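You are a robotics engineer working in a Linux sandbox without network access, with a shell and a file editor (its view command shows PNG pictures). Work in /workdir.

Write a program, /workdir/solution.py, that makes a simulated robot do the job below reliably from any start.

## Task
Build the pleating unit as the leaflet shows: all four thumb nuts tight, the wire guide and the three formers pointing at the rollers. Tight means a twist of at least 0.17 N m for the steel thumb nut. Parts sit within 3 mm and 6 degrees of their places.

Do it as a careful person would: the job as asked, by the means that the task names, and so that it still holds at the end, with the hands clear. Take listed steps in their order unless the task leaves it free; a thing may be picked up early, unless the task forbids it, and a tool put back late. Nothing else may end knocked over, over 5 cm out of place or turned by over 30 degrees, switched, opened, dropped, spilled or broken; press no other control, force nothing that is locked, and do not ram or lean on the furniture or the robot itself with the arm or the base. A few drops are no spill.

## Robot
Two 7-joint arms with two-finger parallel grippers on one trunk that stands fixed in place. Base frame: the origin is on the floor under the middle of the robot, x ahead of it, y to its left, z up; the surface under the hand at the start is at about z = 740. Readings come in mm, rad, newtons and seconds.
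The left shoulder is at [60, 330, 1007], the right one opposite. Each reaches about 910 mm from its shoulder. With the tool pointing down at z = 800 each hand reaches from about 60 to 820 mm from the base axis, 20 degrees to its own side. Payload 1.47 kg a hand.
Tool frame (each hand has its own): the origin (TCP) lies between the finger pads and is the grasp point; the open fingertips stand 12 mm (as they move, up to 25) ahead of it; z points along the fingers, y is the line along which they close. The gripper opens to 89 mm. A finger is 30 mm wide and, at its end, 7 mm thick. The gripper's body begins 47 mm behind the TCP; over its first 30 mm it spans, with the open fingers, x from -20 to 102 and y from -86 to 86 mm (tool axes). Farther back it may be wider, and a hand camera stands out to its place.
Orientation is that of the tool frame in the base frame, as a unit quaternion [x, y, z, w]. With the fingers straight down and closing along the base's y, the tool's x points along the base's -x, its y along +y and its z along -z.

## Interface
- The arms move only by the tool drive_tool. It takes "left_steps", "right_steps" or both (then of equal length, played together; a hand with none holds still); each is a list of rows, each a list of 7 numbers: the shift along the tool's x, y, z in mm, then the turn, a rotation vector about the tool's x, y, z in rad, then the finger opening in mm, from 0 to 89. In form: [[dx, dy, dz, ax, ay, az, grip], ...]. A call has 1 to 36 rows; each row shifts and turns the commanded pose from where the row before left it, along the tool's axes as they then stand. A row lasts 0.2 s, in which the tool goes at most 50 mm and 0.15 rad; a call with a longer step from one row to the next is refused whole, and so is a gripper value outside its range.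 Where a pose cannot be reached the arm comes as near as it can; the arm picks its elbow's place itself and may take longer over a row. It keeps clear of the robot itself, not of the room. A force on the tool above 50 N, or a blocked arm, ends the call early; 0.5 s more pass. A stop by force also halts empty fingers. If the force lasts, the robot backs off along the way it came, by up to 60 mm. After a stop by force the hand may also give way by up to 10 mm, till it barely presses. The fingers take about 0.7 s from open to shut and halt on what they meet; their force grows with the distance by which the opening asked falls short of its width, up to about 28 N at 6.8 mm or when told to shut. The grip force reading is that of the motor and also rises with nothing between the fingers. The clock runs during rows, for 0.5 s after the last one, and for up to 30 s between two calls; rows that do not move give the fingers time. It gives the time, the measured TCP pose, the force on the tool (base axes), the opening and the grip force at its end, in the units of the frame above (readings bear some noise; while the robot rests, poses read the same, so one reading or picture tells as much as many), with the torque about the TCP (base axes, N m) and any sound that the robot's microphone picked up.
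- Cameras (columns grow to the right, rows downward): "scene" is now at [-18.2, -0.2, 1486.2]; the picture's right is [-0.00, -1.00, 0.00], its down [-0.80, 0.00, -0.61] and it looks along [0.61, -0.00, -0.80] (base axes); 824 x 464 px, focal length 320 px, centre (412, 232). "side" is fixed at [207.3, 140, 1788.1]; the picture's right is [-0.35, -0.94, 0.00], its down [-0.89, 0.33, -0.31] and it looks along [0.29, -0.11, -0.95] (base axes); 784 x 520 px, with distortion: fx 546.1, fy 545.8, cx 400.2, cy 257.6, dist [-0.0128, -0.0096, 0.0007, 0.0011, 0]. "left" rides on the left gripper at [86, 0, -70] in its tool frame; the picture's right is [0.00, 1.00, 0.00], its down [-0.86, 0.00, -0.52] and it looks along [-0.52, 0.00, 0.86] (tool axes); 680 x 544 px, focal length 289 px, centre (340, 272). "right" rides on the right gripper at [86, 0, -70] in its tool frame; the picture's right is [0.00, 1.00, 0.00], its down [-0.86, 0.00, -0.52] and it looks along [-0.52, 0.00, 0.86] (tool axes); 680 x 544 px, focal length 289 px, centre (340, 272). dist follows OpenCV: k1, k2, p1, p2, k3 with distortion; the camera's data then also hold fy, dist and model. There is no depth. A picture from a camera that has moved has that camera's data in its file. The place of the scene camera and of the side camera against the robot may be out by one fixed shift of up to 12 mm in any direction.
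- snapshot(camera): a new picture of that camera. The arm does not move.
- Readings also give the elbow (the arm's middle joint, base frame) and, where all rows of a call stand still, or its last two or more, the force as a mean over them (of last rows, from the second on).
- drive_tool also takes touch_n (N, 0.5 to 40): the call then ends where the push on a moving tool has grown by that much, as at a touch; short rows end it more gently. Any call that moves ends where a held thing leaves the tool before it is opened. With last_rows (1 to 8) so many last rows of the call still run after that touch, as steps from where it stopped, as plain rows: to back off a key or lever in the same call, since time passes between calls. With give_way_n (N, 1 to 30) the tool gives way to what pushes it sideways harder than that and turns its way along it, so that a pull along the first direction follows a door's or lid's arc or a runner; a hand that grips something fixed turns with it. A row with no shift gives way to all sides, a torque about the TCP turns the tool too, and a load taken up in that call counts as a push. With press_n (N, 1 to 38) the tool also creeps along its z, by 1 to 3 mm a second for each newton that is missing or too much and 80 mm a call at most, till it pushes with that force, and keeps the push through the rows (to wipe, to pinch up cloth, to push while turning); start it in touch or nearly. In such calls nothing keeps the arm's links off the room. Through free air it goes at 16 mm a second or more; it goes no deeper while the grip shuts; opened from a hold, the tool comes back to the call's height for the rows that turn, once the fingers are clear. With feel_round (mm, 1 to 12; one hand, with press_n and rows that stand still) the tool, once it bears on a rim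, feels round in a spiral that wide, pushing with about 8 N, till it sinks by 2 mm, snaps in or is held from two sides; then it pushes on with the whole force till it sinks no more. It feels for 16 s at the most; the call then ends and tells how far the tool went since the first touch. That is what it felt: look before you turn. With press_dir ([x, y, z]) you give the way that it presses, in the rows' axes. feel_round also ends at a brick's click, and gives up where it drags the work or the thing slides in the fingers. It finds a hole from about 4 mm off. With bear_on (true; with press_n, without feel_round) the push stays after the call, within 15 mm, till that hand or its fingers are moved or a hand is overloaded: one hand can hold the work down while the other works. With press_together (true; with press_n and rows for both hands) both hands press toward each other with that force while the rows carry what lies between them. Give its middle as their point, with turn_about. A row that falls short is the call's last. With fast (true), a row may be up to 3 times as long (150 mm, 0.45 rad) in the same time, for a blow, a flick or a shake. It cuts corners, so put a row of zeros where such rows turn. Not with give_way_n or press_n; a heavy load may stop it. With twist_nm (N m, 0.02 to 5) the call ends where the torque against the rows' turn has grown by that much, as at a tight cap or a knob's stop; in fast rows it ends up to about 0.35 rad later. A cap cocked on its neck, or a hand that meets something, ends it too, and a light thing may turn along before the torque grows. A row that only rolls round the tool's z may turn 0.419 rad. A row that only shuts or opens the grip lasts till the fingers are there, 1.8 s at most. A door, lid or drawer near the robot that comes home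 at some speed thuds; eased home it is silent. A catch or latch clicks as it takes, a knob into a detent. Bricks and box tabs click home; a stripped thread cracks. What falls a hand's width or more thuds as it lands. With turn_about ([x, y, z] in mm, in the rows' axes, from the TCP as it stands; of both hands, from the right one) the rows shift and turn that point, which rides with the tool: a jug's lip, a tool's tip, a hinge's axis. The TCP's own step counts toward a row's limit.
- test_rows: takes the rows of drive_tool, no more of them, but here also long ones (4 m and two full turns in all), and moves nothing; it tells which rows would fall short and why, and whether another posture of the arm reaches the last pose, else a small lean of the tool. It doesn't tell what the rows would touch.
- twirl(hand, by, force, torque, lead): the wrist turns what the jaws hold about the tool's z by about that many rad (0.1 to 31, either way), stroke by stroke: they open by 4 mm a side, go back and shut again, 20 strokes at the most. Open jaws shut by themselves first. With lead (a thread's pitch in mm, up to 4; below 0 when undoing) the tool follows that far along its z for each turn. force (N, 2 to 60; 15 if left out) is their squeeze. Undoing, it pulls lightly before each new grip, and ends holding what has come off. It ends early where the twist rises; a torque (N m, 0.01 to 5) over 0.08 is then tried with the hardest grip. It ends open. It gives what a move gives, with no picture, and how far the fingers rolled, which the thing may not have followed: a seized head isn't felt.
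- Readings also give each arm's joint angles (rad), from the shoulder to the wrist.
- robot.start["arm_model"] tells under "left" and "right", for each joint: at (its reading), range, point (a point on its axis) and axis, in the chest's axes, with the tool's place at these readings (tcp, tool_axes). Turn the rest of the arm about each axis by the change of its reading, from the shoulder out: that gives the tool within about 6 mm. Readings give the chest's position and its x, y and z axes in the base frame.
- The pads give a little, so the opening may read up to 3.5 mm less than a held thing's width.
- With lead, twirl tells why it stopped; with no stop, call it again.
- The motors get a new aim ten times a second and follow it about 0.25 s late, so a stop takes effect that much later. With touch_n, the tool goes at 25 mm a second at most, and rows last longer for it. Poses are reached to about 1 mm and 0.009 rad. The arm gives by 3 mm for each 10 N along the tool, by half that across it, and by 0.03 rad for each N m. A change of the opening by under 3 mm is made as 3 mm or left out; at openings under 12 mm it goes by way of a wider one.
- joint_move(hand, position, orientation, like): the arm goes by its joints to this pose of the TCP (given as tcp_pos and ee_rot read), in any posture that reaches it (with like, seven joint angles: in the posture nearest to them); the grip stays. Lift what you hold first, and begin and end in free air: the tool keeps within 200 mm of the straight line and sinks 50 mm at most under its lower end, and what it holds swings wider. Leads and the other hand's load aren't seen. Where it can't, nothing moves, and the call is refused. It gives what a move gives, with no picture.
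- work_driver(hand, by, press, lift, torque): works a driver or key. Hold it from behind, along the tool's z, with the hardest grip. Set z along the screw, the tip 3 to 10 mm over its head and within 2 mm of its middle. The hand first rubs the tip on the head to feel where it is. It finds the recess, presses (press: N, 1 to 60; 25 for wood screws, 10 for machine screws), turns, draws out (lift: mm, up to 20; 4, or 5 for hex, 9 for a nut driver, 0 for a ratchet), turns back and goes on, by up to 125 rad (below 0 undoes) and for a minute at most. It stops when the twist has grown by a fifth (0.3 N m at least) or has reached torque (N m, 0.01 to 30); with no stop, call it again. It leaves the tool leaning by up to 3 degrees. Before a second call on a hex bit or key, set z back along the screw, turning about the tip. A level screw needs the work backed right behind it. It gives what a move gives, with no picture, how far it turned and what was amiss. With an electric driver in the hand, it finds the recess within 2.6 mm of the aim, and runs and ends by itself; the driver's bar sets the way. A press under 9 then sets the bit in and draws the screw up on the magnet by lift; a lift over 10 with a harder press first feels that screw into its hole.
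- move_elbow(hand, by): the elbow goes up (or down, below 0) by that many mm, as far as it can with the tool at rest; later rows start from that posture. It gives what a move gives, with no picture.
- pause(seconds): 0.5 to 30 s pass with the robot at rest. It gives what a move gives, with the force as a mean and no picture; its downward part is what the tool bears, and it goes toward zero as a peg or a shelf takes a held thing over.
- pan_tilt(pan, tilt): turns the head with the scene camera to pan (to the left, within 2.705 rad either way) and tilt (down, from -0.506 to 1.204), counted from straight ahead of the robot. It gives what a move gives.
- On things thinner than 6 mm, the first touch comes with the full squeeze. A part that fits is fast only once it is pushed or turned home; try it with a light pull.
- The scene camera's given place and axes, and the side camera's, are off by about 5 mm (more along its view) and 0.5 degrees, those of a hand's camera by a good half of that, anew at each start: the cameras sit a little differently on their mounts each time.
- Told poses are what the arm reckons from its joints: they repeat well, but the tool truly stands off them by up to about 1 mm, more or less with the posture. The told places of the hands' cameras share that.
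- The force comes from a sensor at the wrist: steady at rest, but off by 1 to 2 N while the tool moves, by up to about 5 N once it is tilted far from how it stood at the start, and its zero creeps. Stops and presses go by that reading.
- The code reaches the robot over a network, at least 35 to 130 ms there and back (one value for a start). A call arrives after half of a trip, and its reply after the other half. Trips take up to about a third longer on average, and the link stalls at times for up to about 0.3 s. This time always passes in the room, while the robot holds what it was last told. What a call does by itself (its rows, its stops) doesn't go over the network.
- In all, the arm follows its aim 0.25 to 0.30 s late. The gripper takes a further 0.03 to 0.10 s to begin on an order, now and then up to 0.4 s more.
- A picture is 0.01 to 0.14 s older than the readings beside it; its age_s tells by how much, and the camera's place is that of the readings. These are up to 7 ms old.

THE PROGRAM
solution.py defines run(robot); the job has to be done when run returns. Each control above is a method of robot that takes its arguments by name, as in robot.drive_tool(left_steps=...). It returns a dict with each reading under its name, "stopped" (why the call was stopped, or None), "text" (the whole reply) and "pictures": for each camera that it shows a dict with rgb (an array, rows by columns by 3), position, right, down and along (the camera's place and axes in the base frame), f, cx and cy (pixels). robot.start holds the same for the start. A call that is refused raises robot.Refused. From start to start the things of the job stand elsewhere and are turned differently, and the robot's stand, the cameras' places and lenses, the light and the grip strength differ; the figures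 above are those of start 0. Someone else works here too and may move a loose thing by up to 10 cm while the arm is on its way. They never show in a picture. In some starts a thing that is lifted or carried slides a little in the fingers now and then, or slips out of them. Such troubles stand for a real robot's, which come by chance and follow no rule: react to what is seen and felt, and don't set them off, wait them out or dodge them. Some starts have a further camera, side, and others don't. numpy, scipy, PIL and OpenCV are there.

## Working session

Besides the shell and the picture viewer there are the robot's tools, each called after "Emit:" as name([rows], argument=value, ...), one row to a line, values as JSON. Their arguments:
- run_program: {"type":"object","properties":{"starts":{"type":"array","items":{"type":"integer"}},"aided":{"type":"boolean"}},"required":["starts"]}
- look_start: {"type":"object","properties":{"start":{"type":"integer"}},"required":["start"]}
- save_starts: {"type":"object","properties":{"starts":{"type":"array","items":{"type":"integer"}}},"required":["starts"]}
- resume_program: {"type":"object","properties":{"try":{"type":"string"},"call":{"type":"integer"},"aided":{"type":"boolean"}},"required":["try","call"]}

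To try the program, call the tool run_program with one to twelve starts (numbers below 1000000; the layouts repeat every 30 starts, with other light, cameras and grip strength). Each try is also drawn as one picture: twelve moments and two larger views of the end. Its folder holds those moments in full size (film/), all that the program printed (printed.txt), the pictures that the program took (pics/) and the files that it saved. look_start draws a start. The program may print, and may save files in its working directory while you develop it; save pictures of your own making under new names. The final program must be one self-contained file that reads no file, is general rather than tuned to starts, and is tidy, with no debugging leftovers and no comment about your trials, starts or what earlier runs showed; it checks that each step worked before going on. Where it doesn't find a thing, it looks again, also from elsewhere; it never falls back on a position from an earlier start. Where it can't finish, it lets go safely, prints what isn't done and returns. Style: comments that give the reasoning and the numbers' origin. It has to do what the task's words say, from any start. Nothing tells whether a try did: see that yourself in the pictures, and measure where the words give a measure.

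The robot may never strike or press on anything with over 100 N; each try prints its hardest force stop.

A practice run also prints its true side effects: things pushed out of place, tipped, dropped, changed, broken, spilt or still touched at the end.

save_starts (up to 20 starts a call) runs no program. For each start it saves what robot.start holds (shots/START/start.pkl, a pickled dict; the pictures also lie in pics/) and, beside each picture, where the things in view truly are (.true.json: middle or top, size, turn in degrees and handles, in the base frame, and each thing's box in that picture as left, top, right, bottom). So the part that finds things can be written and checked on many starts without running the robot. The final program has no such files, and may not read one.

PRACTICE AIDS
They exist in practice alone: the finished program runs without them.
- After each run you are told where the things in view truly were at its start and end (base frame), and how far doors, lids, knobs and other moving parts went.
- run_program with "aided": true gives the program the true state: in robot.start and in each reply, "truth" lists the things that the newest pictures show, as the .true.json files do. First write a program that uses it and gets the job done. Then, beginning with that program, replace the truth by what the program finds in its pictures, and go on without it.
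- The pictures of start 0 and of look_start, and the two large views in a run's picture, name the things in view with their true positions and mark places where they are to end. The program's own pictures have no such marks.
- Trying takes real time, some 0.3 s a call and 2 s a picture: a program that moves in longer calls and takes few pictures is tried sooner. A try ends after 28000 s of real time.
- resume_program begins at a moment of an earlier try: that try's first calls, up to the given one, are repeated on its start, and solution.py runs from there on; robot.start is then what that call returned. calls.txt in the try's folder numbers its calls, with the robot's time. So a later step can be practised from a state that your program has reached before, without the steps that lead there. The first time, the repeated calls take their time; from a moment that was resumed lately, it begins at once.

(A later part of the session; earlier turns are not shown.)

```bash
cd /workdir && sed -n 140,620p solution.py
```

```text
        """A line drawn on a face."""
        for i in range(0 if closed else 1, len(points)):
            self.line(points[i - 1], points[i], normal)

    def hole(self, outline, z, normal):
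        ring = np.column_stack([outline, np.full(len(outline), z)])
        self.holes.append((ring, normal))
        self.trace(ring, normal)

    def prism(self, outline, z0, z1, paint, T=np.eye(4), rims=(True, True)):
        """Outline (anticlockwise) drawn out from z0 to z1, then placed by T."""
        n = len(outline)
        rings = [apply(T, np.column_stack([outline, np.full(n, z)])) for z in (z0, z1)]
        up = T[:3, 2]
        walls = unit(np.cross(rings[0] - np.roll(rings[0], 1, 0), up))
        for i in range(n):
            self.line(rings[0][i], rings[1][i], walls[i], walls[(i + 1) % n])
            for ring, cap, drawn in zip(rings, (-up, up), rims):
                if drawn:
                    self.line(ring[i - 1], ring[i], walls[i], cap)
        normals = np.vstack([walls, -up, up])
        reach = (normals * np.vstack([rings[0], rings[0][0], rings[1][0]])).sum(1)
        low, high = np.r_[outline.min(0), z0], np.r_[outline.max(0), z1]
        self.solids.append(Solid(np.vstack(rings), np.column_stack([normals, reach]),
                                 (T @ pose((low + high) / 2), (high - low) / 2), paint))
        return self

    def boxes(self, T):
        return [(T @ s.box[0], s.box[1]) for s in self.solids]

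    def corners(self, T):
        return apply(T, np.vstack([s.corners for s in self.solids]))


PLATE_TOP = 13.3             # over the table; the plate's frame is on the table under its middle
PLATE_HALF = (77.2, 129.65)
STUD_X, STUD_Y, STUD_TOP = (9.5, 61.5), 112.0, 101.0     # four M8 studs, a pair at each end
PEG_X, PEG_TOP = -50.5, 28.0                             # a row of four square pegs, 44 mm apart
NIP_X = sum(STUD_X) / 2      # the rollers lie midway between the studs


def plate_shape():
    shape = Shape(step=5.0)
    w, l = PLATE_HALF
    shape.prism(rectangle(-w, w, -l, l), 2.3, PLATE_TOP, SLATE)
    for x in STUD_X:
        for y in (-STUD_Y, STUD_Y):
            shape.prism(circle(3.9, x, y, 24), PLATE_TOP, STUD_TOP - 0.5, STEEL, rims=(False, False))
    for y in (-66, -22, 22, 66):
        outline = rectangle(PEG_X - 5, PEG_X + 5, y - 5, y + 5)
        shape.prism(outline, PLATE_TOP, PEG_TOP - 1, STEEL, rims=(False, False))
    return shape


def saddle_shape(height, paint, notches):
    """Long side along y, origin in the middle; notches: +1 on top, -1 underneath."""
    shape = Shape(step=2.0).prism(rectangle(-8, 8, -36, 36), -height / 2, height / 2, paint)
    for side in (-1, 1):
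        for y in (-26, 26):
            shape.hole(circle(4.5, 0, y, 20), side * height / 2, side * Z)
    for side in notches:
        z = side * height / 2
        at = shape.edges[:, 0]
        shape.edges = shape.edges[(abs(at[:, 1]) > 5.5) | (abs(at[:, 2] - z) > 0.1)]
        a = np.linspace(0, np.pi, 9)
        for s in (-1, 1):
            shape.line((-8, s * 5.3, z), (8, s * 5.3, z), side * Z)
            arc = np.column_stack([np.full(9, s * 8), 5.3 * np.cos(a), z - side * 5.3 * np.sin(a)])
            shape.trace(arc, s * X, closed=False)
    return shape


NUT_WIDTH, NUT_HEIGHT = 24.0, 14.0


def nut_shape():
    """A knurled head on a narrower collar."""
    shape = Shape().prism(circle(NUT_WIDTH / 2), -3, 7, STEEL).prism(circle(8.5), -7, -3, STEEL)
    for side in (-1, 1):
        shape.hole(circle(4.15, sides=20), side * 7, side * Z)
    return shape


def roller_shape(paint):
    """Axis along x: journals, shoulders and the body."""
    shape, along_x = Shape(step=4.0, long=True), pose(turn=np.pi / 2 * Y)
    shape.prism(circle(16), -84.2, 84.2, paint, along_x)
    for radius, a, b in ((8, 84.2, 103), (5, 103, 124)):
        shape.prism(circle(radius), a, b, STEEL, along_x).prism(circle(radius), -b, -a, STEEL, along_x)
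    return shape


def former_shape(height, paint, tube=False):
    """A block on a square socket, origin under its middle; blade or tube on top, toward +y."""
    shape = Shape(step=2.0).prism(rectangle(-11.8, 11.8, -11.8, 11.8), 0, height, paint)   # 24 less a bevel
    shape.hole(rectangle(-5.3, 5.3, -5.3, 5.3), 0, -Z)
    if tube:
        return shape.prism(circle(3, sides=16), -10, 49.5, STEEL, pose((0, 0, height + 2.9), -np.pi / 2 * X))
    blade = np.array([[-11, -10], [11, -10], [11, 20], [2, 50], [-11, 50]], float)
    return shape.prism(blade, height, height + 1.2, STEEL, rims=(False, True))


def resting(shape, up):
    """The pose on a floor at z = 0 in which the shape's own direction `up` points upward."""
    up = unit(np.asarray(up, float))
    axis = unit(np.cross(up, Z)) if abs(up[2]) < 0.999 else Y
    T = pose(turn=axis * np.arccos(up[2]))
    return shifted(T, -shape.corners(T)[:, 2].min() * Z)


@dataclass(eq=False)
class Kind:
    """A sort of part: its shape, how many there are, and how it can lie."""
    name: str
    family: str
    count: int
    shape: Shape
    ups: list                # own directions that can point up at rest, each with the regrips that right it
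    twins: list = field(default_factory=lambda: [np.eye(4)])   # turns that leave it looking the same

    def __post_init__(self):
        self.paint = self.shape.solids[0].paint
        self.rests = [resting(self.shape, up) for up, _ in self.ups]
        self.all_ups = [(twin[:3, :3] @ unit(up), turns) for up, turns in self.ups for twin in self.twins]

    def lookalikes(self, T):
        """T, and the poses that only a former's blade or tube tells from it."""
        return [T @ pose(turn=k * np.pi / 2 * Z) for k in range(4 if self.family == "former" else 1)]

    def turns(self, T):
        """How many regrips a part at this pose is from upright; a half more if it leans on something."""
        up, turns = max(self.all_ups, key=lambda u: T[2, :3] @ u[0])
        if self.family == "roller":
            up, turns = unit(T[2, :3] * (0, 1, 1)), 0
        elif self.family == "nut" and abs(T[2, 2]) < 0.7:
            up, turns = unit(T[2, :3] * (1, 1, 0)), 1
        return turns + 0.5 * (T[2, :3] @ up < 0.995)


def former(name, height, paint, tube=False):
    on_its_nose = np.array([0, -height, 38])     # the blade's tip stands out by 38 mm
    ups = [(Z, 0), (Y, 1), (on_its_nose, 1), (X, 2), (-X, 2), (-Z, 2)]
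    return Kind(name, "former", 1, former_shape(height, paint, tube), ups)


HALF_TURNS = [np.eye(4)] + [pose(turn=np.pi * axis) for axis in (Z, X, Y)]
SADDLE_UPS = [(Z, 0), (X, 1), (Y, 1), (-Z, 2)]
GOLD_SADDLE = Kind("gold saddle", "saddle", 2, saddle_shape(22, AMBER, (1,)), SADDLE_UPS, HALF_TURNS[:2])
BLACK_SADDLE = Kind("black saddle", "saddle", 2, saddle_shape(32, BLACK, (1, -1)), SADDLE_UPS[:3], HALF_TURNS)
BLUE_SADDLE = Kind("blue saddle", "saddle", 2, saddle_shape(16, BLUE, (-1,)), SADDLE_UPS, HALF_TURNS[:2])
BARE_ROLLER = Kind("bare roller", "roller", 1, roller_shape(STEEL), [(Z, 0)], HALF_TURNS[:2])
RED_ROLLER = Kind("red roller", "roller", 1, roller_shape(RED), [(Z, 0)], HALF_TURNS[:2])
NUT = Kind("thumb nut", "nut", 4, nut_shape(), [(Z, 0), (X, 1), (-Z, 2)])
PURPLE_FORMER = former("purple former", 28, PURPLE)
GREEN_FORMER = former("green former", 31, GREEN)
YELLOW_FORMER = former("yellow former", 34, AMBER)
WIRE_GUIDE = former("orange wire guide", 34.8, ORANGE, tube=True)
# Steel parts come last: they are looked for in what the coloured ones leave unexplained.
KINDS = [RED_ROLLER, GOLD_SADDLE, BLUE_SADDLE, WIRE_GUIDE, YELLOW_FORMER, GREEN_FORMER,
         PURPLE_FORMER, BLACK_SADDLE, BARE_ROLLER, NUT]
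PLATE = plate_shape()

CAMERA_AT = np.array([86.0, 0, -70])     # in the tool frame, from the task's description


def tip_reach(opening):
    """How far the fingertips stand ahead of the TCP: 12 to 25 mm, as measured against the table."""
    return float(np.interp(opening, [0, 16, 24, 32, 50, 72, 89], [24.3, 25.1, 25.1, 24.7, 22.8, 18, 12.3]))


def box(low, high):
    low, high = np.minimum(low, high), np.maximum(low, high)
    return pose((low + high) / 2), (high - low) / 2


def finger_boxes(opening):
    """Each finger in the tool frame: thin tip, thicker pad, and the linkage behind it."""
    tip, y = tip_reach(opening), opening / 2
    return [b for s in (-1, 1) for b in (
        box((-15, s * y, tip - 14), (15, s * (y + 7), tip)),
        box((-16, s * y, tip - 52), (16, s * (y + 15), tip - 14)),
        box((-16, s * 8, -47), (16, s * (0.68 * y + 56), tip - 48)))]


# The rest of the hand: the body's first 30 mm and the camera as the task gives them, then
# the wider motor housing and wrist as they look in the scene camera.
BODY_BOXES = [box((-20, -60, -77), (20, 60, -47)), box((20, -20, -110), (103, 20, -47)),
              box((-40, -60, -110), (40, 60, -77)), box((-62, -50, -290), (50, 50, -110))]


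def clearance(boxes, others):
    """Least gap between two sets of boxes (separating axes); below 0 they overlap."""
    if not others:
        return np.inf
    (A, a), (B, b) = ([np.array(column) for column in zip(*group)] for group in (boxes, others))
    between = B[None, :, :3, 3] - A[:, None, :3, 3]
    near = np.linalg.norm(between, axis=2) < np.linalg.norm(a, axis=1)[:, None] + np.linalg.norm(b, axis=1) + 30
    i, j = np.nonzero(near)
    if not len(i):
        return 30.0
    u, v = A[i, :3, :3].transpose(0, 2, 1), B[j, :3, :3].transpose(0, 2, 1)
    axes = unit(np.concatenate([u, v, np.cross(u[:, :, None], v[:, None]).reshape(-1, 9, 3)], 1))
    gap = (abs(axes @ between[i, j][:, :, None]) - abs(axes @ A[i, :3, :3]) @ a[i][:, :, None]
           - abs(axes @ B[j, :3, :3]) @ b[j][:, :, None])[:, :, 0]
    gap[np.linalg.norm(axes, axis=2) < 0.5] = -np.inf     # parallel edges give no axis
    return min(30.0, gap.max(1).min())


# ---------------------------------------------------------------- one picture

# A hand camera's right, down and line of sight in the tool frame; it looks along [-0.52, 0, 0.86].
CAMERA_AXES = pose(turn=-np.arctan2(86, 143) * Y) @ pose_of_axes((0, 0, 0), Y, -X, Z)


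class View:
    """A hand camera's picture with the camera's pose and a colour class for each pixel."""

    def __init__(self, picture, tcp, opening, mount=None, tint=None):
        self.rgb = picture["rgb"].astype(np.float32)
        self.focal = picture["f"]
        self.centre = np.array([picture["cx"], picture["cy"]]) - 0.5   # pixel middles are whole numbers
        self.size = np.array(self.rgb.shape[1::-1])
        self.opening = opening
        # The picture's axes are given more finely than the tool's quaternion.
        u, _, vt = np.linalg.svd(np.column_stack([picture[k] for k in ("right", "down", "along")]))
        self.tool = pose_of_axes(tcp, *(u @ vt @ CAMERA_AXES[:3, :3].T).T)
        self.set_mount(mount)
        self.tint = self.table_tint() if tint is None else tint
        self.paint = self.classify()

    def place(self, mount):
        self.camera = self.tool @ pose(CAMERA_AT) @ CAMERA_AXES @ mount
        self.eye = self.camera[:3, 3]

    def set_mount(self, mount):
        """mount: how the camera truly sits against its drawing; None while that is unknown."""
        self.place(np.eye(4) if mount is None else mount)
        self.fingers = Shape(step=100)
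        for T, half in finger_boxes(self.opening):
            self.fingers.prism(rectangle(-half[0], half[0], -half[1], half[1]), -half[2], half[2], BLACK, T)
        # The gripper's body fills the rows from 465 on; an unknown mount shifts the fingers by 15 px.
        hand = self.outline(self.fingers, self.tool, 15 if mount is None else 3)
        hand[465:] = True
        self.open = ~hand

    def project(self, points):
        q = (points - self.eye) @ self.camera[:3, :3]
        return q[..., :2] / np.maximum(q[..., 2:], 5.0) * self.focal + self.centre

    def on_level(self, pixels, z):
        """Where the rays through these pixels meet the height z (far away if they don't)."""
        q = (np.asarray(pixels, float) - self.centre) / self.focal
        rays = np.concatenate([q, np.ones(q.shape[:-1] + (1,))], -1) @ self.camera[:3, :3].T
        return self.eye + rays * (z - self.eye[2]) / np.minimum(rays[..., 2:], -1e-3)

    def inside(self, pixels, border=3):
        return ((pixels >= border) & (pixels < self.size - 1 - border)).all(-1)

    def look_up(self, image, pixels):
        u, v = np.moveaxis(np.clip(np.round(pixels), 0, self.size - 1).astype(int), -1, 0)
        return image[v, u]

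    def outline(self, shape, T, grow=0):
        """Mask of the pixels that the shape covers."""
        mask = np.zeros(self.rgb.shape[:2], np.uint8)
        for solid in shape.solids:
            fill(mask, self.project(apply(T, solid.corners)), 1)
        if grow:
            mask = cv2.dilate(mask, cv2.getStructuringElement(cv2.MORPH_ELLIPSE, (2 * grow + 1,) * 2))
        return mask > 0

    def showing(self, area):
        """Mask of the pixels that look at this piece (x0, x1, y0, y1) of the table."""
        x, y, _ = np.moveaxis(self.on_level(np.indices(self.size).T, TABLE), -1, 0)
        return (x > area[0]) & (x < area[1]) & (y > area[2]) & (y < area[3]) & self.open

    def table_tint(self):
        """The table's colour with green as 1. It is the commonest colour; clipped pixels don't count."""
        rgb = self.rgb[self.showing((300, 780, -480, 560))]
        rgb = rgb[(rgb[:, 1] > np.percentile(rgb[:, 1], 30))]
        rgb = rgb[rgb[:, 1] <= max(245, np.percentile(rgb[:, 1], 15))]
        return np.median(rgb / rgb[:, 1:2], 0)

    def classify(self):
        """Colours are taken against the table's, which removes the camera's cast and exposure."""
        smooth = cv2.GaussianBlur(self.rgb, (0, 0), 0.8)
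        rgb = smooth / self.tint.astype(np.float32)
        hue, sat, value = cv2.split(cv2.cvtColor(rgb, cv2.COLOR_RGB2HSV))
        # The table is pale green, so against it grey steel lacks green, by 7 % or so.
        soft = cv2.GaussianBlur(rgb, (0, 0), 1.0)
        pink = (soft[..., 0] + soft[..., 2]) / (2 * soft[..., 1] + 1) - 1
        table = value[self.open & (sat < 0.05) & (value > 60)]
        value = value / (np.percentile(table, 70) if len(table) > 500 else np.percentile(value, 90))
        paint = np.full(hue.shape, BARE, np.uint8)
        paint[(pink > 0.024) & ((smooth[..., 1] < 245) | (value > 1.1)) | (value > 1.3)] = STEEL
        paint[(value < 0.6) & (sat > 0.1) & (hue > 200) & (hue < 305)] = SLATE
        paint[value < 0.36] = BLACK
        # Hues: red 3, orange 20, gold 36 and yellow 42, green 143, blue 224, purple 264.
        for code, first, last, least in ((RED, -20, 11, 0.4), (ORANGE, 11, 28, 0.4), (AMBER, 28, 65, 0.35),
                                         (GREEN, 110, 175, 0.3), (BLUE, 205, 243, 0.42), (PURPLE, 250, 290, 0.3)):
            paint[((hue - first) % 360 < last - first) & (sat > least) & (value > 0.22)] = code
        return paint

    def edge_points(self, shape, T, hiders=()):
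        """The shape's edge points that face the camera and that nothing hides, with their directions."""
        eye = apply(inv(T), self.eye)
        at, along, one, other = shape.edges.transpose(1, 0, 2)
        front = [((eye - at) * normal).sum(1) > 0 for normal in (one, other)]
        bend = (one * other).sum(1)
        facet = (bend > 0.9) & (bend < 0.9999)     # between facets of a round wall: seen only in outline
        keep = (front[0] ^ front[1]) | (front[0] & ~facet)
        at, along = at[keep], along[keep]
        points = apply(T, at)
        pixels = self.project(points)
        seen = self.inside(pixels, 5) & (pixels[:, 1] < 465)
        seen &= self.look_up(self.open, pixels) | (apply(inv(self.tool), points)[:, 2] < 45)
        for body, B in [(shape, T), (self.fingers, self.tool), *hiders]:
            index = np.flatnonzero(seen)
            seen[index[hidden(body, B, points[index], self.eye)]] = False
        return at[seen], along[seen]

    def match_edges(self, T, at, along, span):
        """Looks across each model edge for the strongest change of colour within `span` pixels.

        Gives the normals in the picture, the pixels found and the steepness there.
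        """
        if not len(at):
            return np.zeros((0, 2)), np.zeros((0, 2)), np.zeros(0)
        pixels = self.project(apply(T, at))
        tangent = unit(self.project(apply(T, at + 0.1 * along)) - pixels)
        normal = tangent[:, ::-1] * (1, -1)
        steps = np.arange(-span - 1.5, span + 1.6, 0.5)
        profile = 0
        for aside in (-1, 0, 1):
            q = ((pixels + aside * tangent)[:, None] + steps[:, None] * normal[:, None]).astype(np.float32)
            profile = profile + cv2.remap(self.rgb, q[..., 0], q[..., 1], cv2.INTER_LINEAR,
                                          borderMode=cv2.BORDER_REPLICATE) / 3
        slope = np.linalg.norm(profile[:, 2:] - profile[:, :-2], axis=2)
        steps = steps[1:-1]
        peak = (slope[:, 2:-2] >= slope[:, 1:-3]) & (slope[:, 2:-2] >= slope[:, 3:-1])
        # The root keeps a faint edge in place from losing to a strong one farther off.
        score = peak * np.sqrt(slope[:, 2:-2]) * np.exp(-(steps[2:-2] / span) ** 2)
        i, rows = score.argmax(1) + 2, np.arange(len(at))
        a, b, c = (slope[rows, i + k] for k in (-2, 0, 2))
        offset = steps[i] + np.clip(0.5 * (a - c) / np.minimum(a - 2 * b + c, -1e-6), -0.5, 0.5)
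        return normal, pixels + offset[:, None] * normal, b * (score.max(1) > 0)

    def fit(self, shape, T, spread, axes=np.eye(4), spans=(5, 3, 2, 1.5), hiders=()):
        """Moves the pose till the model's edges lie on the picture's.

        spread: how far it may be off, as three shifts and three turns along `axes`.
        Gives the pose and the share of the model's edges that the picture bears out.
        """
        R, spread, change, support = axes[:3, :3], np.asarray(spread, float), np.zeros(6), 0.0
        start = T
        for span in spans:
            at, along = self.edge_points(shape, T, hiders)
            if len(at) < 12:
                return T, 0.0
            normal, found, slope = self.match_edges(T, at, along, span)
            trust = np.clip((slope - 2) / 8, 0, 1)     # grain alone gives 2 grey levels a pixel
            for _ in range(4):
                points = apply(T, at)
                pixels = self.project(points)
                miss = ((found - pixels) * normal).sum(1)
                # Pixels along the normal for each mm that a point moves.
                depth = (points - self.eye) @ self.camera[:3, 2]
                lean = -((pixels - self.centre) * normal).sum(1)
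                pull = np.column_stack([normal * self.focal, lean]) / depth[:, None] @ self.camera[:3, :3].T
                J = np.hstack([pull @ R, np.cross(points - T[:3, 3], pull) @ R]) * spread
                weight = trust / (1 + (miss / max(0.4, span / 3)) ** 2) ** 2
                change += spread * np.linalg.solve(J.T * weight @ J + np.eye(6),
                                                   J.T @ (weight * miss) - change / np.maximum(spread, 1e-9))
                T = pose(start[:3, 3] + R @ change[:3], R @ change[3:]) @ shifted(start, -start[:3, 3])
            support = np.mean((abs(miss) < 0.9) & (slope > 3.5))
            if shape.long and span == spans[0]:
                # An end must fall within a pixel. One step of a roller looks much like the next,
                # so a shift far beyond the expected has to fit clearly better.
                shifts = np.arange(-26, 26.1, np.clip(1.6 * depth.min() / self.focal, 0.5, 1.3))
                scores = np.array([self.ends(T @ pose(x * X), at, along)[0] for x in shifts])
                shift = shifts[np.argmax(scores * np.where(abs(shifts) > max(4, 4 * spread[0]), 0.7, 1))]
                start, T = shifted(start, shift * T[:3, 0]), shifted(T, shift * T[:3, 0])
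        return T, min(support, self.ends(T, at, along)[1] + 0.2) if shape.long else support

    def ends(self, T, at, along):
        """How steep the picture is on the edges across a long part's axis, and the share of them borne out."""
        across = abs(along[:, 0]) < 0.5
        at, along = at[across], along[across]
        normal, found, slope = self.match_edges(T, at, along, 1.5)
        pixels = self.project(apply(T, at))
        weight = (normal * unit(self.project(apply(T, at + X)) - pixels)).sum(1) ** 4
        weight = weight / (weight.sum() + 1e-9) * (abs(((found - pixels) * normal).sum(1)) < 1.3)
        return weight @ np.sqrt(slope), weight @ (slope > 3.5)

    def evidence(self, shape, T):
        """Edge points borne out, less those that are not. A notch or hole on the right face tips this."""
        at, along = self.edge_points(shape, T)
        normal, found, slope = self.match_edges(T, at, along, 1.5)
        pixels = self.project(apply(T, at))
        borne_out = (abs(((found - pixels) * normal).sum(1)) < 0.9) & (slope > 3.5)
        # Edges that fall on each other in the picture, as on a blade seen edge-on, count only once.
        step = shape.step * self.focal / np.linalg.norm(T[:3, 3] - self.eye)
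        crowd = np.maximum(1 - np.linalg.norm(pixels[:, None] - pixels, axis=2) / step, 0).sum(1)
        return np.sum(np.where(borne_out, 1, -1) / crowd)

    def evidence_near(self, shape, T):
        """The same for a pose that comes from another picture or fit, and may be off by a millimetre."""
        return self.evidence(shape, self.fit(shape, T, (1, 1, 1, 0.02, 0.02, 0.02), spans=(3, 2, 1.5))[0])

    def best_fit(self, kind, guesses, handicap, spread, axes, hiders=()):
        """Fits from each guess, with a handicap for unlikely poses.

        Gives the best pose, and the shares of its edges and of its colours that are borne out:
        none of them if the picture shows the part pointing another way.
        """
        shape, fits = kind.shape, []
        for guess in guesses:
            T, support = self.fit(shape, guess, spread, axes, (4, 2.5, 1.5), hiders)
            fits.append((support - handicap(T), support, T))
        fits = sorted(fits, key=lambda f: -f[0])[:5]
        colours = [self.agreement(shape, T)[0] for _, _, T in fits]
        (_, support, T), right = max(zip(fits, colours), key=lambda f: f[0][0] + 0.5 * f[1])
        for other in kind.lookalikes(T)[1:]:
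            other, _ = self.fit(shape, other, (0.5, 0.5, 0.5, 0.01, 0.01, 0.02), spans=(2, 1.5))
            if self.evidence(shape, other) > self.evidence(shape, T):
                return T, 0.0, 0.0
        return T, support, right

    def render(self, shape, T, scale=1.0):
        """The colour classes that the shape would show, on a canvas of its own, and that canvas's corner."""
        eye = apply(inv(T), self.eye)
        polygons = [np.clip(self.project(apply(T, s.corners)), -300, 980) for s in shape.solids]
        low = np.floor(np.vstack(polygons).min(0)) - 5
        size = np.ceil((np.vstack(polygons).max(0) + 5 - low) * scale).astype(int)
        drawn = np.zeros(size[::-1], np.uint8)
        facing = [s.planes[s.planes[:, :3] @ eye > s.planes[:, 3]] for s in shape.solids]
        # Another solid is in front of the main one if it lies beyond a face that the eye sees.
        ahead = [(s.corners @ facing[0][:, :3].T > facing[0][:, 3] - 0.1).all(0).any() for s in shape.solids]
        for k in sorted(range(len(ahead)), key=lambda k: (bool(ahead[k]), k == 0)):
            solid, faces, polygon = shape.solids[k], facing[k], (polygons[k] - low) * scale
            if solid.paint == STEEL:
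                # Steel that mirrors the table looks like the table, so only faces that mirror upward count.
                fill(drawn, polygon, UNSEEN)
                sight = unit(solid.corners.mean(0) - eye)
                upward = (sight - 2 * (faces[:, :3] @ sight)[:, None] * faces[:, :3]) @ T[2, :3] > 0.1
                polygon = polygon[(abs(solid.corners @ faces[upward, :3].T - faces[upward, 3]) < 1e-6).any(1)]
            if len(polygon):
                fill(drawn, polygon, solid.paint)
        for ring, normal in shape.holes:
            if (eye - ring[0]) @ normal > 0:
                fill(drawn, (self.project(apply(T, ring)) - low) * scale, BLACK)
        return drawn, low

    @staticmethod
    def window(image, low, size, scale=1.0):
        """A piece of a class image, from the corner `low` on; UNSEEN beyond the picture."""
        M = np.array([[1 / scale, 0, low[0]], [0, 1 / scale, low[1]]])
        return cv2.warpAffine(image, M, tuple(int(n) for n in size), borderValue=UNSEEN,
                              flags=cv2.INTER_NEAREST | cv2.WARP_INVERSE_MAP)

    def agreement(self, shape, T, classes=None):
        """Shares of the shape: in its right colour, shown as bare table or plate, and in view.

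        Its own colour spilling over the outline counts against the first.
        """
        drawn, low = self.render(shape, T)
        classes = np.where(self.open, self.paint, UNSEEN).astype(np.uint8) if classes is None else classes
        shown = self.window(classes, low, drawn.shape[::-1])
        body = (drawn > 0).astype(np.uint8)
        judged = (drawn > 0) & (drawn != UNSEEN)
        seen = judged & (shown != UNSEEN)
        if not seen.any():
            return 0.0, 0.0, 0.0
        ring = cv2.dilate(body, np.ones((9, 9))) > cv2.dilate(body, np.ones((5, 5)))
        paint = shape.solids[0].paint
        right = (shown == drawn) | (drawn == BLACK) & (shown == paint)     # a far hole blurs away
        spill = np.mean(shown[ring] == paint)
        return (right[seen].mean() - 0.5 * spill, np.isin(shown[seen], (BARE, SLATE)).mean(),
                seen.sum() / judged.sum())

    def slide(self, shape, T, classes, blob_area, reach):
```

```bash
cd /workdir && sed -n 620,1130p solution.py
```

```text
    def slide(self, shape, T, classes, blob_area, reach):
        """Shifts a guessed pose level, by up to `reach` mm, to where its colours fit best."""
        per_mm = self.focal / ((T[:3, 3] - self.eye) @ self.camera[:3, 2])
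        scale = min(1.0, 0.6 / per_mm)
        drawn, low = self.render(shape, T, scale)
        margin = int(reach * per_mm * scale) + 1
        shown = self.window(classes, low - margin / scale, np.add(drawn.shape[::-1], 2 * margin), scale)

        def overlap(a, b):
            return cv2.matchTemplate(a.astype(np.float32), b.astype(np.float32), cv2.TM_CCORR)

        paint = shape.solids[0].paint
        covered = overlap(shown == paint, drawn == paint)
        right = covered + sum(overlap(shown == p, drawn == p) for p in {STEEL, BLACK} - {paint} if p in drawn)
        judged = (drawn > 0) & (drawn != UNSEEN)
        union = judged.sum() - 0.7 * overlap(shown == UNSEEN, judged) + 1
        score = right / (union + np.maximum(blob_area * scale ** 2 - covered, 0))
        _, best, _, where = cv2.minMaxLoc(score)
        pixel = self.project(T[:3, 3]) + (np.array(where) - margin) / scale
        return best, shifted(T, self.on_level(pixel, T[2, 3]) - T[:3, 3])


def fill(image, pixels, value):
    """Paints the convex hull of the pixels, placed to a sixteenth of a pixel."""
    hull = cv2.convexHull(np.round(np.clip(pixels, -3000, 3000) * 16).astype(np.int32))
    cv2.fillConvexPoly(image, hull, int(value), shift=4)


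def hidden(shape, T, points, eye):
    """Which points a shape hides from the eye. It is shrunk by 0.3 mm, not to hide its own edges."""
    points, eye = apply(inv(T), points), apply(inv(T), eye)
    out = np.zeros(len(points), bool)
    for solid in shape.solids:
        normals, reach = solid.planes[:, :3], solid.planes[:, 3] - 0.3
        rate = (points - eye) @ normals.T
        t = (reach - normals @ eye) / np.where(abs(rate) < 1e-9, 1e-9, rate)
        out |= np.where(rate < 0, t, 0).max(1) < np.minimum(np.where(rate < 0, 1, t).min(1), 1)
    return out


# ---------------------------------------------------------------- the things on the table

LEAFLET = Shape().prism(rectangle(0, 12, -212, 212), 0, 305, STEEL)   # A3 on a board; origin at its foot
LEAFLET_LEAN = 0.52
# The rack's two slots are 68 mm apart and hold a roller's axis 24 mm over the table.
RACK = (Shape().prism(rectangle(-72, 72, -10, 10), 0, 8, STEEL)
        .prism(rectangle(52, 72, -58, 58), 0, 20, STEEL).prism(rectangle(-72, -52, -58, 58), 0, 20, STEEL))
RACK_SLOT, RACK_AXIS = 34.0, 24.0


def find_plate(views, share):
    """The rough pose at which the plate's outline takes in the most slate and the least bare table.

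    None if less than that share of its face shows.
    """
    cell = 2.5
    x, y = np.meshgrid(np.arange(330, 900, cell), np.arange(-400, 500, cell))    # where both arms can work
    grid = np.stack([x, y, np.full(x.shape, TABLE + PLATE_TOP)], -1)
    votes = np.zeros(x.shape)
    for view in views:
        pixels = view.project(grid)
        paint = view.look_up(view.paint, pixels)
        seen = view.inside(pixels) & view.look_up(view.open, pixels)
        votes += seen * ((paint == SLATE) + 0.7 * (paint == BLACK) - (paint == BARE))    # in shadow, slate is black
    around = grid[:125, :125, :2] - grid[62, 62, :2]
    best = (share * 4 * np.prod(PLATE_HALF), None)
    for yaw in np.arange(-1.0, 1.0, 0.025):      # the pegs are on the robot's side
        within = PLATE_HALF - abs(around @ pose(turn=yaw * Z)[:2, :2])
        stencil = np.clip(within.min(-1) / cell + 0.5, 0, 1)
        _, area, _, (column, row) = cv2.minMaxLoc(cv2.filter2D(np.clip(votes, -1, 1), -1, stencil) * cell ** 2)
        if area > best[0]:
            best = (area, at_height(pose(grid[row, column], yaw * Z), TABLE))
    return best[1]


def find_leaflet(views, plate):
    """The leaflet stands behind the plate: white just inside its edges, bare table just outside."""
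    along, up = np.linspace(-205, 205, 30), np.linspace(8, 120, 12)
    probes = [np.vstack([np.column_stack([0 * along + min(d, 0), along, 0 * along + max(d, 0)])]
                        + [np.column_stack([0 * up, 0 * up + s * (210 - d), up]) for s in (-1, 1)])
              for d in (5, -6)]
    grid = np.stack(np.meshgrid(np.arange(150, 330, 3), np.arange(-140, 141, 5), [0]), -1).reshape(-1, 3)
    best = (-np.inf, None)
    for yaw in np.arange(-0.2, 0.201, 0.02):
        lean = pose(turn=yaw * Z) @ pose(turn=LEAFLET_LEAN * Y)
        score = 0
        for probe, wanted in zip(probes, (STEEL, BARE)):
            points = apply(plate, grid[:, None] + apply(lean, probe))
            for view in views:
                pixels = view.project(points)
                score = score + (view.inside(pixels) & view.look_up(view.open & (view.paint == wanted), pixels)).sum(1)
        if score.max() > best[0]:
            best = (score.max(), plate @ shifted(lean, grid[score.argmax()]))
    return best[1]


def calibrate(views, plate):
    """Finds how one hand's camera truly sits, from views of the plate at several turns of the hand.

    The mount is off by about 3 mm and 0.3 degrees, each told pose by a few tenths of a mm.
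    Gives the mount, the plate's pose as this arm reckons it, and the median miss in pixels.
    """
    spread = np.r_[[8, 8, 0.05], [4] * 3, [0.008] * 3, np.tile([0.3] * 3 + [0.001] * 3, len(views))]

    def unpack(x):
        x = x * spread
        T = pose(plate[:3, 3] + (x[0], x[1], 0), rotvec(plate) + x[2] * Z)
        return T, pose(x[3:6], x[6:9]), [pose(d[:3], d[3:]) for d in x[9:].reshape(-1, 6)]

    def misses(x):
        T, mount, slips = unpack(x)
        out = []
        for view, slip, (at, normal, found) in zip(views, slips, matches):
            view.place(mount @ slip)
            out.append(((found - view.project(apply(T, at))) * normal).sum(1))
        return np.concatenate(out)

    def cost(x):
        scale = max(0.3, span / 5)
        miss = misses(x) / scale
        return np.r_[np.sign(miss) * np.sqrt(np.log1p(miss ** 2)) * scale, 0.5 * x]

    x = np.zeros(len(spread))
    for span in (16, 10, 6, 3, 2, 1.5):
        T, mount, slips = unpack(x)
        matches = []
        for view, slip in zip(views, slips):
            view.place(mount @ slip)
            at, along = view.edge_points(PLATE, T)
            if span > 3:     # at first only the outline, which nothing else resembles
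                outline = np.max(abs(at[:, :2]) - PLATE_HALF, 1) > -1
                at, along = at[outline], along[outline]
            normal, found, slope = view.match_edges(T, at, along, span)
            matches.append((at[slope > 8], normal[slope > 8], found[slope > 8]))
        x = least_squares(cost, x, max_nfev=8).x
    T, mount, _ = unpack(x)
    return mount, T, np.median(abs(misses(x)))


@dataclass(eq=False)
class Part:
    """One sighting of a part."""
    kind: Kind
    T: np.ndarray
    propped: bool = False    # it lies on or against something else, so no resting pose fits
    quality: float = 0.0
    view: View = None        # the last view that bore it out
    stamp: int = 0

    def boxes(self):
        return self.kind.shape.boxes(self.T)

    def range(self, view):
        return np.linalg.norm(view.eye - self.T[:3, 3])

    def sureness(self):
        """From afar, or with a free pose, a model fits other things too."""
        return self.quality - 0.1 * self.propped - self.range(self.view) / 1500


class World:
    """What is known of the table: plate, leaflet, rack, the loose parts and the fitted ones."""

    def __init__(self, plate, leaflet):
        self.plate, self.leaflet, self.rack = plate, leaflet, None
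        self.rack_range = np.inf     # from how far off the rack's place was seen
        self.loose, self.fitted = [], []
        self.clock = 0
        self.dropped = set()     # kinds of which a part may have fallen over

    def area(self, margin=0):
        """The table's top, which is 1200 x 840 mm with the plate in its middle."""
        x, y = self.plate[:2, 3]
        return x - 400 + margin, x + 410 - margin, y - 588 + margin, y + 588 - margin

    def floor(self, at):
        on_plate = (abs(apply(inv(self.plate), at)[:2]) < PLATE_HALF).all()
        return TABLE + PLATE_TOP * on_plate

    def on_plate(self, T):
        return self.floor(T[:3, 3]) > TABLE

    def of_kind(self, kind):
        return [p for p in self.loose if p.kind is kind]

    def hiders(self, plate):
        """Shapes and poses of the fitted parts, with the plate taken to be at that pose."""
        return [(part.kind.shape, plate @ inv(self.plate) @ part.T) for part in self.fitted]

    def forget(self, part):
        """Drops this sighting. If a later view has borne the part out, that sighting stays."""
        self.loose = [p for p in self.loose if p is not part]

    def obstacles(self, but=None):
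        """Boxes round everything, but for one loose part or the loose parts of one kind."""
        boxes = PLATE.boxes(self.plate) + LEAFLET.boxes(self.leaflet)
        if self.rack is not None:
            boxes += RACK.boxes(self.rack)
        parts = [p for p in self.loose if p is not but and p.kind is not but] + self.fitted
        return boxes + [b for p in parts for b in p.boxes()]

    def read(self, view, doubted=None):
        """Updates the loose parts from a view: follows the known ones, then explains what is left."""
        self.clock += 1
        classes = np.where(view.showing(self.area()), view.paint, UNSEEN).astype(np.uint8)
        classes[view.outline(LEAFLET, self.leaflet, 6)] = UNSEEN
        # What is known to be there is masked only where it shows its own colours: a part may lie in front.
        posts = Shape()
        posts.solids = PLATE.solids[1:]
        face = cv2.erode(view.outline(PLATE, self.plate).astype(np.uint8), np.ones((7, 7))) > 0
        dull = np.isin(classes, (STEEL, BLACK, BARE, SLATE))
        classes[view.outline(posts, self.plate, 2) & dull] = UNSEEN
        classes[view.outline(PLATE, self.plate, 3) & ~face & (classes == STEEL)] = UNSEEN
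        for part in self.fitted:
            classes[view.outline(part.kind.shape, part.T, 3) & (dull | (classes == part.kind.paint))] = UNSEEN
        for kind in KINDS:
            if kind is NUT and self.rack is not None:
                classes[view.outline(RACK, self.rack, 2) & (classes == STEEL)] = UNSEEN
            for part in self.of_kind(kind):
                self.follow(view, part, classes, part is doubted)
            wanted = kind.count - sum(p.kind is kind for p in self.fitted)
            if sum(p.stamp == self.clock for p in self.of_kind(kind)) < wanted:
                self.search(view, kind, classes, len(self.of_kind(kind)) < wanted and kind in self.dropped)
            # More of a kind than there are: the least sure one is something else.
            for part in sorted(self.of_kind(kind), key=Part.sureness, reverse=True)[wanted:]:
                self.loose.remove(part)
            for part in self.of_kind(kind):
                classes[view.outline(kind.shape, part.T, 2)] = UNSEEN
                if kind.family == "roller":
                    self.note_rack(part)

    def note_rack(self, roller):
        """A roller at rack height tells where the rack is: the bare one has the nearer slot."""
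        if abs(roller.T[2, 3] - TABLE - RACK_AXIS) < 0.1 and roller.range(roller.view) < self.rack_range:
            self.rack_range = roller.range(roller.view)
            across = roller.T[:3, 1] * np.sign(roller.T[0, 1])
            towards = 1 if roller.kind is BARE_ROLLER else -1
            self.rack = at_height(shifted(roller.T, towards * RACK_SLOT * across), TABLE)

    def judge(self, view, kind, T, propped, classes, spans=(5, 3, 2, 1.5)):
        """Refines a pose. Gives the part with its quality (0 to 1), and its share in view."""
        guesses, likely = [T], T[2, 3]
        if kind.family == "roller" and not propped:
            # It lies on the floor or in the rack; from afar, its place tells which better than its size does.
            levels = (self.floor(T[:3, 3]) + 16, TABLE + RACK_AXIS)
            likely = levels[self.rack is None or bool(distance(T, self.rack) < 80)]
            # Bare flanks are fainter than their highlights, so close guesses are tried.
            spans = (2.5, 2, 1.5)
            guesses = [pose(view.on_level(view.project(T[:3, 3]), z), (heading(T[:3, 0]) + a) * Z) @ pose(y * Y)
                       for z in levels for y in (0, -1.7, 1.7, -3.4, 3.4) for a in (0, -0.025, 0.025)]
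        spread = (5, 5, 5, 0.15, 0.15, 0.15) if propped else (5, 5, 0, 0, 0, 0.15)
        T, support = max((view.fit(kind.shape, T, spread, spans=spans) for T in guesses),
                         key=lambda fit: fit[1] - 0.06 * (abs(fit[0][2, 3] - likely) > 1))
        right, _, share = view.agreement(kind.shape, T, classes)
        lowest = kind.shape.corners(T)[:, 2].min()
        solid = PLATE.boxes(self.plate)[:1]
        if kind is NUT and self.rack is not None:    # the rack is steel too, and its ends resemble a nut
            solid += RACK.boxes(self.rack)
        sunk = clearance(kind.shape.boxes(T), solid) < -8
        # A blade that mirrors the table may leave hardly any colour to see; then the edges must be plain.
        sound = (min(right, support) > 0.4 or support > 0.8) and lowest > TABLE - 4 and not sunk
        if propped and kind.turns(T) % 1 == 0 and lowest < self.floor(T[:3, 3]) + 4:
            sound = False        # it is as good as resting, and the resting pose is the surer one
        quality = sound * max((right + support) / 2, support - 0.12)
        return Part(kind, T, propped, quality, view, self.clock), share

    def follow(self, view, part, classes, doubted):
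        """Bears a known part out, or forgets it where bare table shows."""
        kind = part.kind
        right, bare, share = view.agreement(kind.shape, part.T, classes)
        if share < 0.5:          # too little to judge by, but it mustn't be taken for another part
            if right > 0.55:
                classes[view.outline(kind.shape, part.T, 4)] = UNSEEN
            return
        there = right > 0.55 and not doubted
        # If it is still there, only a whole view from about as near can better the sighting.
        afresh = not there or share > 0.9 and part.range(view) < 1.15 * part.range(part.view)
        poses = kind.lookalikes(part.T) if part.T[2, 2] > 0.99 else [part.T]
        found = [self.judge(view, kind, T, part.propped, classes)[0] for T in poses if afresh]
        found = [new for new in found if new.quality > max(0.6, part.quality - (0.1 if there else 0.2))]
        patch = view.outline(kind.shape, part.T, 4) & (classes == kind.paint)
        if doubted and kind in self.dropped and patch.sum() > 30:      # which way up it lies is judged anew
            found += self.explain(view, kind, classes, np.argwhere(patch).mean(0)[::-1], patch.sum(), True)
        if found:
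            new = self.likeliest(view, found)
            turned = kind.family == "former" and angle(new.T, part.T) > 0.3
            if turned and right > 0.55 and part.range(part.view) < 1.3 * part.range(view):
                # A blade seen edge-on hardly shows, so the earlier view has a say too.
                old = self.judge(view, kind, part.T, part.propped, classes)[0]
                new = max(new, old, key=lambda p: sum(v.evidence_near(kind.shape, p.T) for v in (view, part.view)))
            self.loose[self.loose.index(part)] = new
            classes[view.outline(kind.shape, new.T, 2)] = UNSEEN
        elif there:
            part.stamp = self.clock
            classes[view.outline(kind.shape, part.T, 3)] = UNSEEN
        elif bare > 0.5 and (kind.paint != STEEL or view.evidence(kind.shape, part.T) < 0):
            self.forget(part)    # seen aslant, steel can take the table's colour, so its edges must be gone too

    def search(self, view, kind, classes, dropped):
        """Tries the kind's poses on each unexplained patch of its colour."""
        mask = (classes == kind.paint).astype(np.uint8)
        if kind.paint in (STEEL, BLACK):     # drop the thin rims that blur draws round other things
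            mask = cv2.morphologyEx(cv2.morphologyEx(mask, cv2.MORPH_OPEN, np.ones((3, 3))),
                                    cv2.MORPH_CLOSE, np.ones((3, 3)))
        else:                                # a blade or tube may cut a block's patch in two
            mask = cv2.morphologyEx(mask, cv2.MORPH_CLOSE, np.ones((9, 9)))
        count, labels, stats, middles = cv2.connectedComponentsWithStats(mask)
        least, most = {"roller": (1500, 16000), "saddle": (500, 6000), "nut": (120, 2500),
                       "former": (60, 2500)}[kind.family]     # mm^2 that such a patch can have
        for k in 1 + np.argsort(-stats[1:count, cv2.CC_STAT_AREA]):
            at = view.on_level(middles[k], TABLE + 15)
            depth = (at - view.eye) @ view.camera[:3, 2]
            area = np.count_nonzero(classes[labels == k] == kind.paint)
            if depth < 520 and least < area * (depth / view.focal) ** 2 < most:
                found = self.explain(view, kind, classes, middles[k], area, dropped)
                if found:
                    new = self.likeliest(view, found)
                    rivals = [p for p in self.loose if p.stamp < self.clock and clearance(p.boxes(), new.boxes()) < -4]
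                    if not any(p.quality > new.quality and p.range(p.view) < new.range(view) for p in rivals):
                        self.loose = [p for p in self.loose if p not in rivals] + [new]
                    classes[view.outline(kind.shape, new.T, 2)] = UNSEEN

    @staticmethod
    def guesses(view, kind, classes, pixel, area, rest, floor):
        """The turns and places at which a resting pose best covers the patch."""
        reach, step = (45, 0.08) if kind.family == "roller" else (16, 0.2)
        lift = (rest @ kind.shape.solids[0].box[0])[:3, 3]
        at = view.on_level(pixel, floor + lift[2])
        halves = any(np.allclose(rest @ twin, HALF_TURNS[1] @ rest, atol=0.01) for twin in kind.twins)
        yaws = [0.0] if kind is NUT and abs(rest[2, 2]) > 0.9 else np.arange(0, np.pi * (2 - halves), step)
        slid = [view.slide(kind.shape, pose(at, yaw * Z) @ shifted(rest, -lift), classes, area, reach) for yaw in yaws]
        best = sorted(slid, key=lambda g: -g[0])[:3 if rest[2, 2] > 0.9 else 16]   # tumbled, its patch says less
        slid = [view.slide(kind.shape, T, classes, area, 6) for _, T in best]
        return [T for score, T in slid if score > 0.25]

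    def explain(self, view, kind, classes, pixel, area, dropped):
        """The poses that explain a patch. Only a dropped part can lie otherwise than upright."""
        def judged(poses, propped, spans):
            parts = [self.judge(view, kind, T, propped, classes, spans) for T in poses]
            return [part for part, share in parts if share > 0.6 and part.quality > 0.62 + 0.1 * part.propped]

        floor = self.floor(view.on_level(pixel, TABLE + 20)) + 5 * (kind.family == "roller")
        rests = kind.rests if kind in self.dropped else kind.rests[:1]
        poses = [T for rest in rests for T in self.guesses(view, kind, classes, pixel, area, rest, floor)]
        found = judged(poses, False, (7, 4, 3, 2, 1.5))
        # A thin tube adds little to a patch, so the best guesses may all point the wrong way.
        upright = [part.T for part in found if part.T[2, 2] > 0.99]
        found += judged([other for T in upright for other in kind.lookalikes(T)[1:]], False, (5, 3, 2, 1.5))
        if dropped and not any(part.quality > 0.85 for part in found):
            poses += [T for rest in rests for T in self.guesses(view, kind, classes, pixel, area, rest, floor + 35)[:1]]
            poses = sorted(poses, key=lambda T: -view.agreement(kind.shape, T, classes)[0])[:8]
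            leans = [0 * X] + [s * axis for s in (-0.3, 0.3) for axis in (X, Y, Z)]
            found += judged([T @ pose(turn=lean) for T in poses for lean in leans], True, (12, 8, 5, 3, 2, 1.5))
        return found

    def likeliest(self, view, found):
        """A free pose can always fit a little better than a resting one, so it needs something to lean on."""
        def handicap(part):
            if not part.propped:
                return 0.0
            return 0.05 if clearance(part.boxes(), self.obstacles(but=part.kind)) < 4 else 0.15

        best = max(p.quality - handicap(p) for p in found)
        close = [p for p in found if p.quality - handicap(p) > best - 0.05]
        return max(close, key=lambda p: view.evidence(p.kind.shape, p.T) * (1 - 3 * handicap(p)))


# ---------------------------------------------------------------- moving a hand

TRAVEL = TABLE + 160         # TCP height at which fingers and a held part clear the studs by 20 mm
WIDE = 89.0                  # the gripper's full opening


class Trouble(Exception):
    """A step did not work; the job puts things in order and tries again."""


class Slipped(Trouble):
    """The held part has left the fingers."""


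def between(A, B, share):
    """The pose that share of the way from A to B."""
    T = A @ pose(turn=share * rotvec(inv(A) @ B))
    T[:3, 3] = A[:3, 3] + share * (B[:3, 3] - A[:3, 3])
    return T


def lean_and_yaw(T):
    """A tool pose as a lean (rotation vector, level) from fingers-down, and the yaw before that lean."""
    axis = np.cross(-Z, T[:3, 2])
    lean = unit(axis) * np.arctan2(np.linalg.norm(axis), -T[2, 2])
    return lean, heading(-(pose(turn=-lean) @ T)[:3, 0])


def hand_boxes(T, opening):
    return [(T @ B, half) for B, half in finger_boxes(opening) + BODY_BOXES]


@lru_cache(maxsize=None)
def hand_corners(opening):
    signs = np.array(list(product((-1, 1), repeat=3)))
    return np.vstack([apply(B, signs * half) for B, half in hand_boxes(np.eye(4), opening)])


def lowest(tools, opening):
    """The height of the hand's lowest corner, for one tool pose or a stack of them."""
    return (tools[..., 2, :3] @ hand_corners(float(opening)).T).min(-1) + tools[..., 2, 3]


class Hand:
    """One arm with its gripper and camera."""

    def __init__(self, robot, side, state):
        self.robot, self.side, self.sign = robot, side, SIDES[side]
        self.state = state       # the latest readings, shared by both hands
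        self.shoulder = np.add(state["chest position"], robot.start["arm_model"][side]["point"][0])
        self.home = downward((360, 440 * self.sign, TABLE + 270), self.sign * np.pi / 2)
        self.aim = self.tool     # the commanded pose, which rows start from
        self.grip = WIDE
        self.mount = self.tint = None    # its camera's true seat and colour cast
        self.plate = None                # the plate's pose as this arm reckons it
        self.held = self.hold = None     # the part in the fingers, and its pose in the tool frame
        self.parked = False

    def read(self, name):
        return self.state[f"{self.side}_{name}"]

    @property
    def tool(self):
        return pose(self.read("tcp_pos"), Rotation.from_quat(self.read("ee_rot")).as_rotvec())

    # ---- what the arm can do

    def bearing(self, T):
        """Direction from the shoulder to the wrist."""
        return heading(apply(T, (0, 0, -247)) - self.shoulder)

    def last_joint(self, T):
        """Joint 7 with the elbow up: it is at its end (3.05) when the camera faces the elbow."""
        return wrap(self.sign * (lean_and_yaw(T)[1] - self.bearing(T)) - np.pi)

    def spare_reach(self, T):
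        """From the arm model: the wrist lies 247 mm behind the TCP and 76 mm aside, 649 mm out at most."""
        x, y, z = apply(inv(T), self.shoulder)
        return 649 - np.hypot(np.hypot(x, y) - 76, z + 247)

    def reaches(self, T):
        """A quick judgement for planning; the bounds are those within which test_rows finds no fault."""
        outward, wrist = unit((T[:3, 3] - self.shoulder)[:2]), apply(T, (0, 0, -247))[:2]
        own_shoulder, other_hand = self.shoulder[:2], self.home[:2, 3] * (1, -1)
        return (self.spare_reach(T) > 5 and abs(self.last_joint(T)) < 2.55 and T[:2, 2] @ outward > -0.45
                and np.linalg.norm(wrist - own_shoulder) > 240 and np.linalg.norm(wrist - other_hand) > 230
                and (wrist[0] > 230 or self.sign * wrist[1] > 200))      # clear of the trunk

    def manages(self, poses):
        """Asks the arm whether it can follow these poses from the posture that it is in."""
        poses = poses[::-1][::len(poses) // 36 + 1][::-1]
        try:
            return self.robot.test_rows(**self.rows(poses))["text"].startswith("every row is in reach")
        except self.robot.Refused:
            return False

    @property
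    def wound_up(self):
        """Over many moves the arm can drift out of its elbow-up posture and toward its joints' ends."""
        joints = self.read("joint angles")
        return max(abs(joints[0]), abs(joints[2])) > 1.8 or abs(joints[6] - self.last_joint(self.tool)) > 0.8

    def drawn_in(self, T, reach):
        """The pose, moved level toward the shoulder till it is within that distance."""
        out = (T[:3, 3] - self.shoulder) * (1, 1, 0)
        return shifted(T, -unit(out) * max(0, np.linalg.norm(out) - reach))

    def within_reach(self, T):
        """The nearest pose to look from, if T itself is too far out."""
        poses = [self.drawn_in(T, reach) for reach in range(760, 500, -5)]
        return next((T for T in poses if self.spare_reach(T) > 8), poses[-1])

    def sweep(self, start, goal, joint, step):
        """Poses along a straight way; the hand turns the way that keeps joint 7 (now `joint`) in range."""
        (lean0, yaw0), (lean1, yaw1) = lean_and_yaw(start), lean_and_yaw(goal)
        joint = joint + wrap(self.last_joint(start) - joint)
        turn = self.sign * (self.last_joint(goal) - joint) + wrap(self.bearing(goal) - self.bearing(start))
        turn += wrap(yaw1 - yaw0 - turn)
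        if abs(wrap(turn)) < 0.1:
            turn = wrap(turn)
        # A row may go 50 mm and turn 0.15 rad; easing in and out peaks at 1.5 times the mean pace.
        count = max(distance(start, goal) / step, (abs(turn) + np.linalg.norm(lean1 - lean0)) / 0.14)
        count = int(1.5 * count) + 1
        t = np.arange(1, count + 1) / count
        return [shifted(pose(turn=lean0 + s * (lean1 - lean0)) @ downward((0, 0, 0), yaw0 + s * turn),
                        start[:3, 3] + s * (goal[:3, 3] - start[:3, 3])) for s in t * t * (3 - 2 * t)]

    def route(self, goals, step=48):
        poses, joint = [self.aim], self.read("joint angles")[6]
        for goal in goals:
            poses += self.sweep(poses[-1], goal, joint, step)
            joint = self.last_joint(goal)
        return poses[1:]

    # ---- commands

    def call(self, control, **arguments):
        try:
            reply = getattr(self.robot, control)(**arguments)
        except self.robot.Refused as refusal:
            raise Trouble(f"{control} was refused: {refusal}") from refusal
        self.state.update({k: v for k, v in reply.items() if k != "pictures"})
        self.parked = False
        return reply["stopped"]
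```

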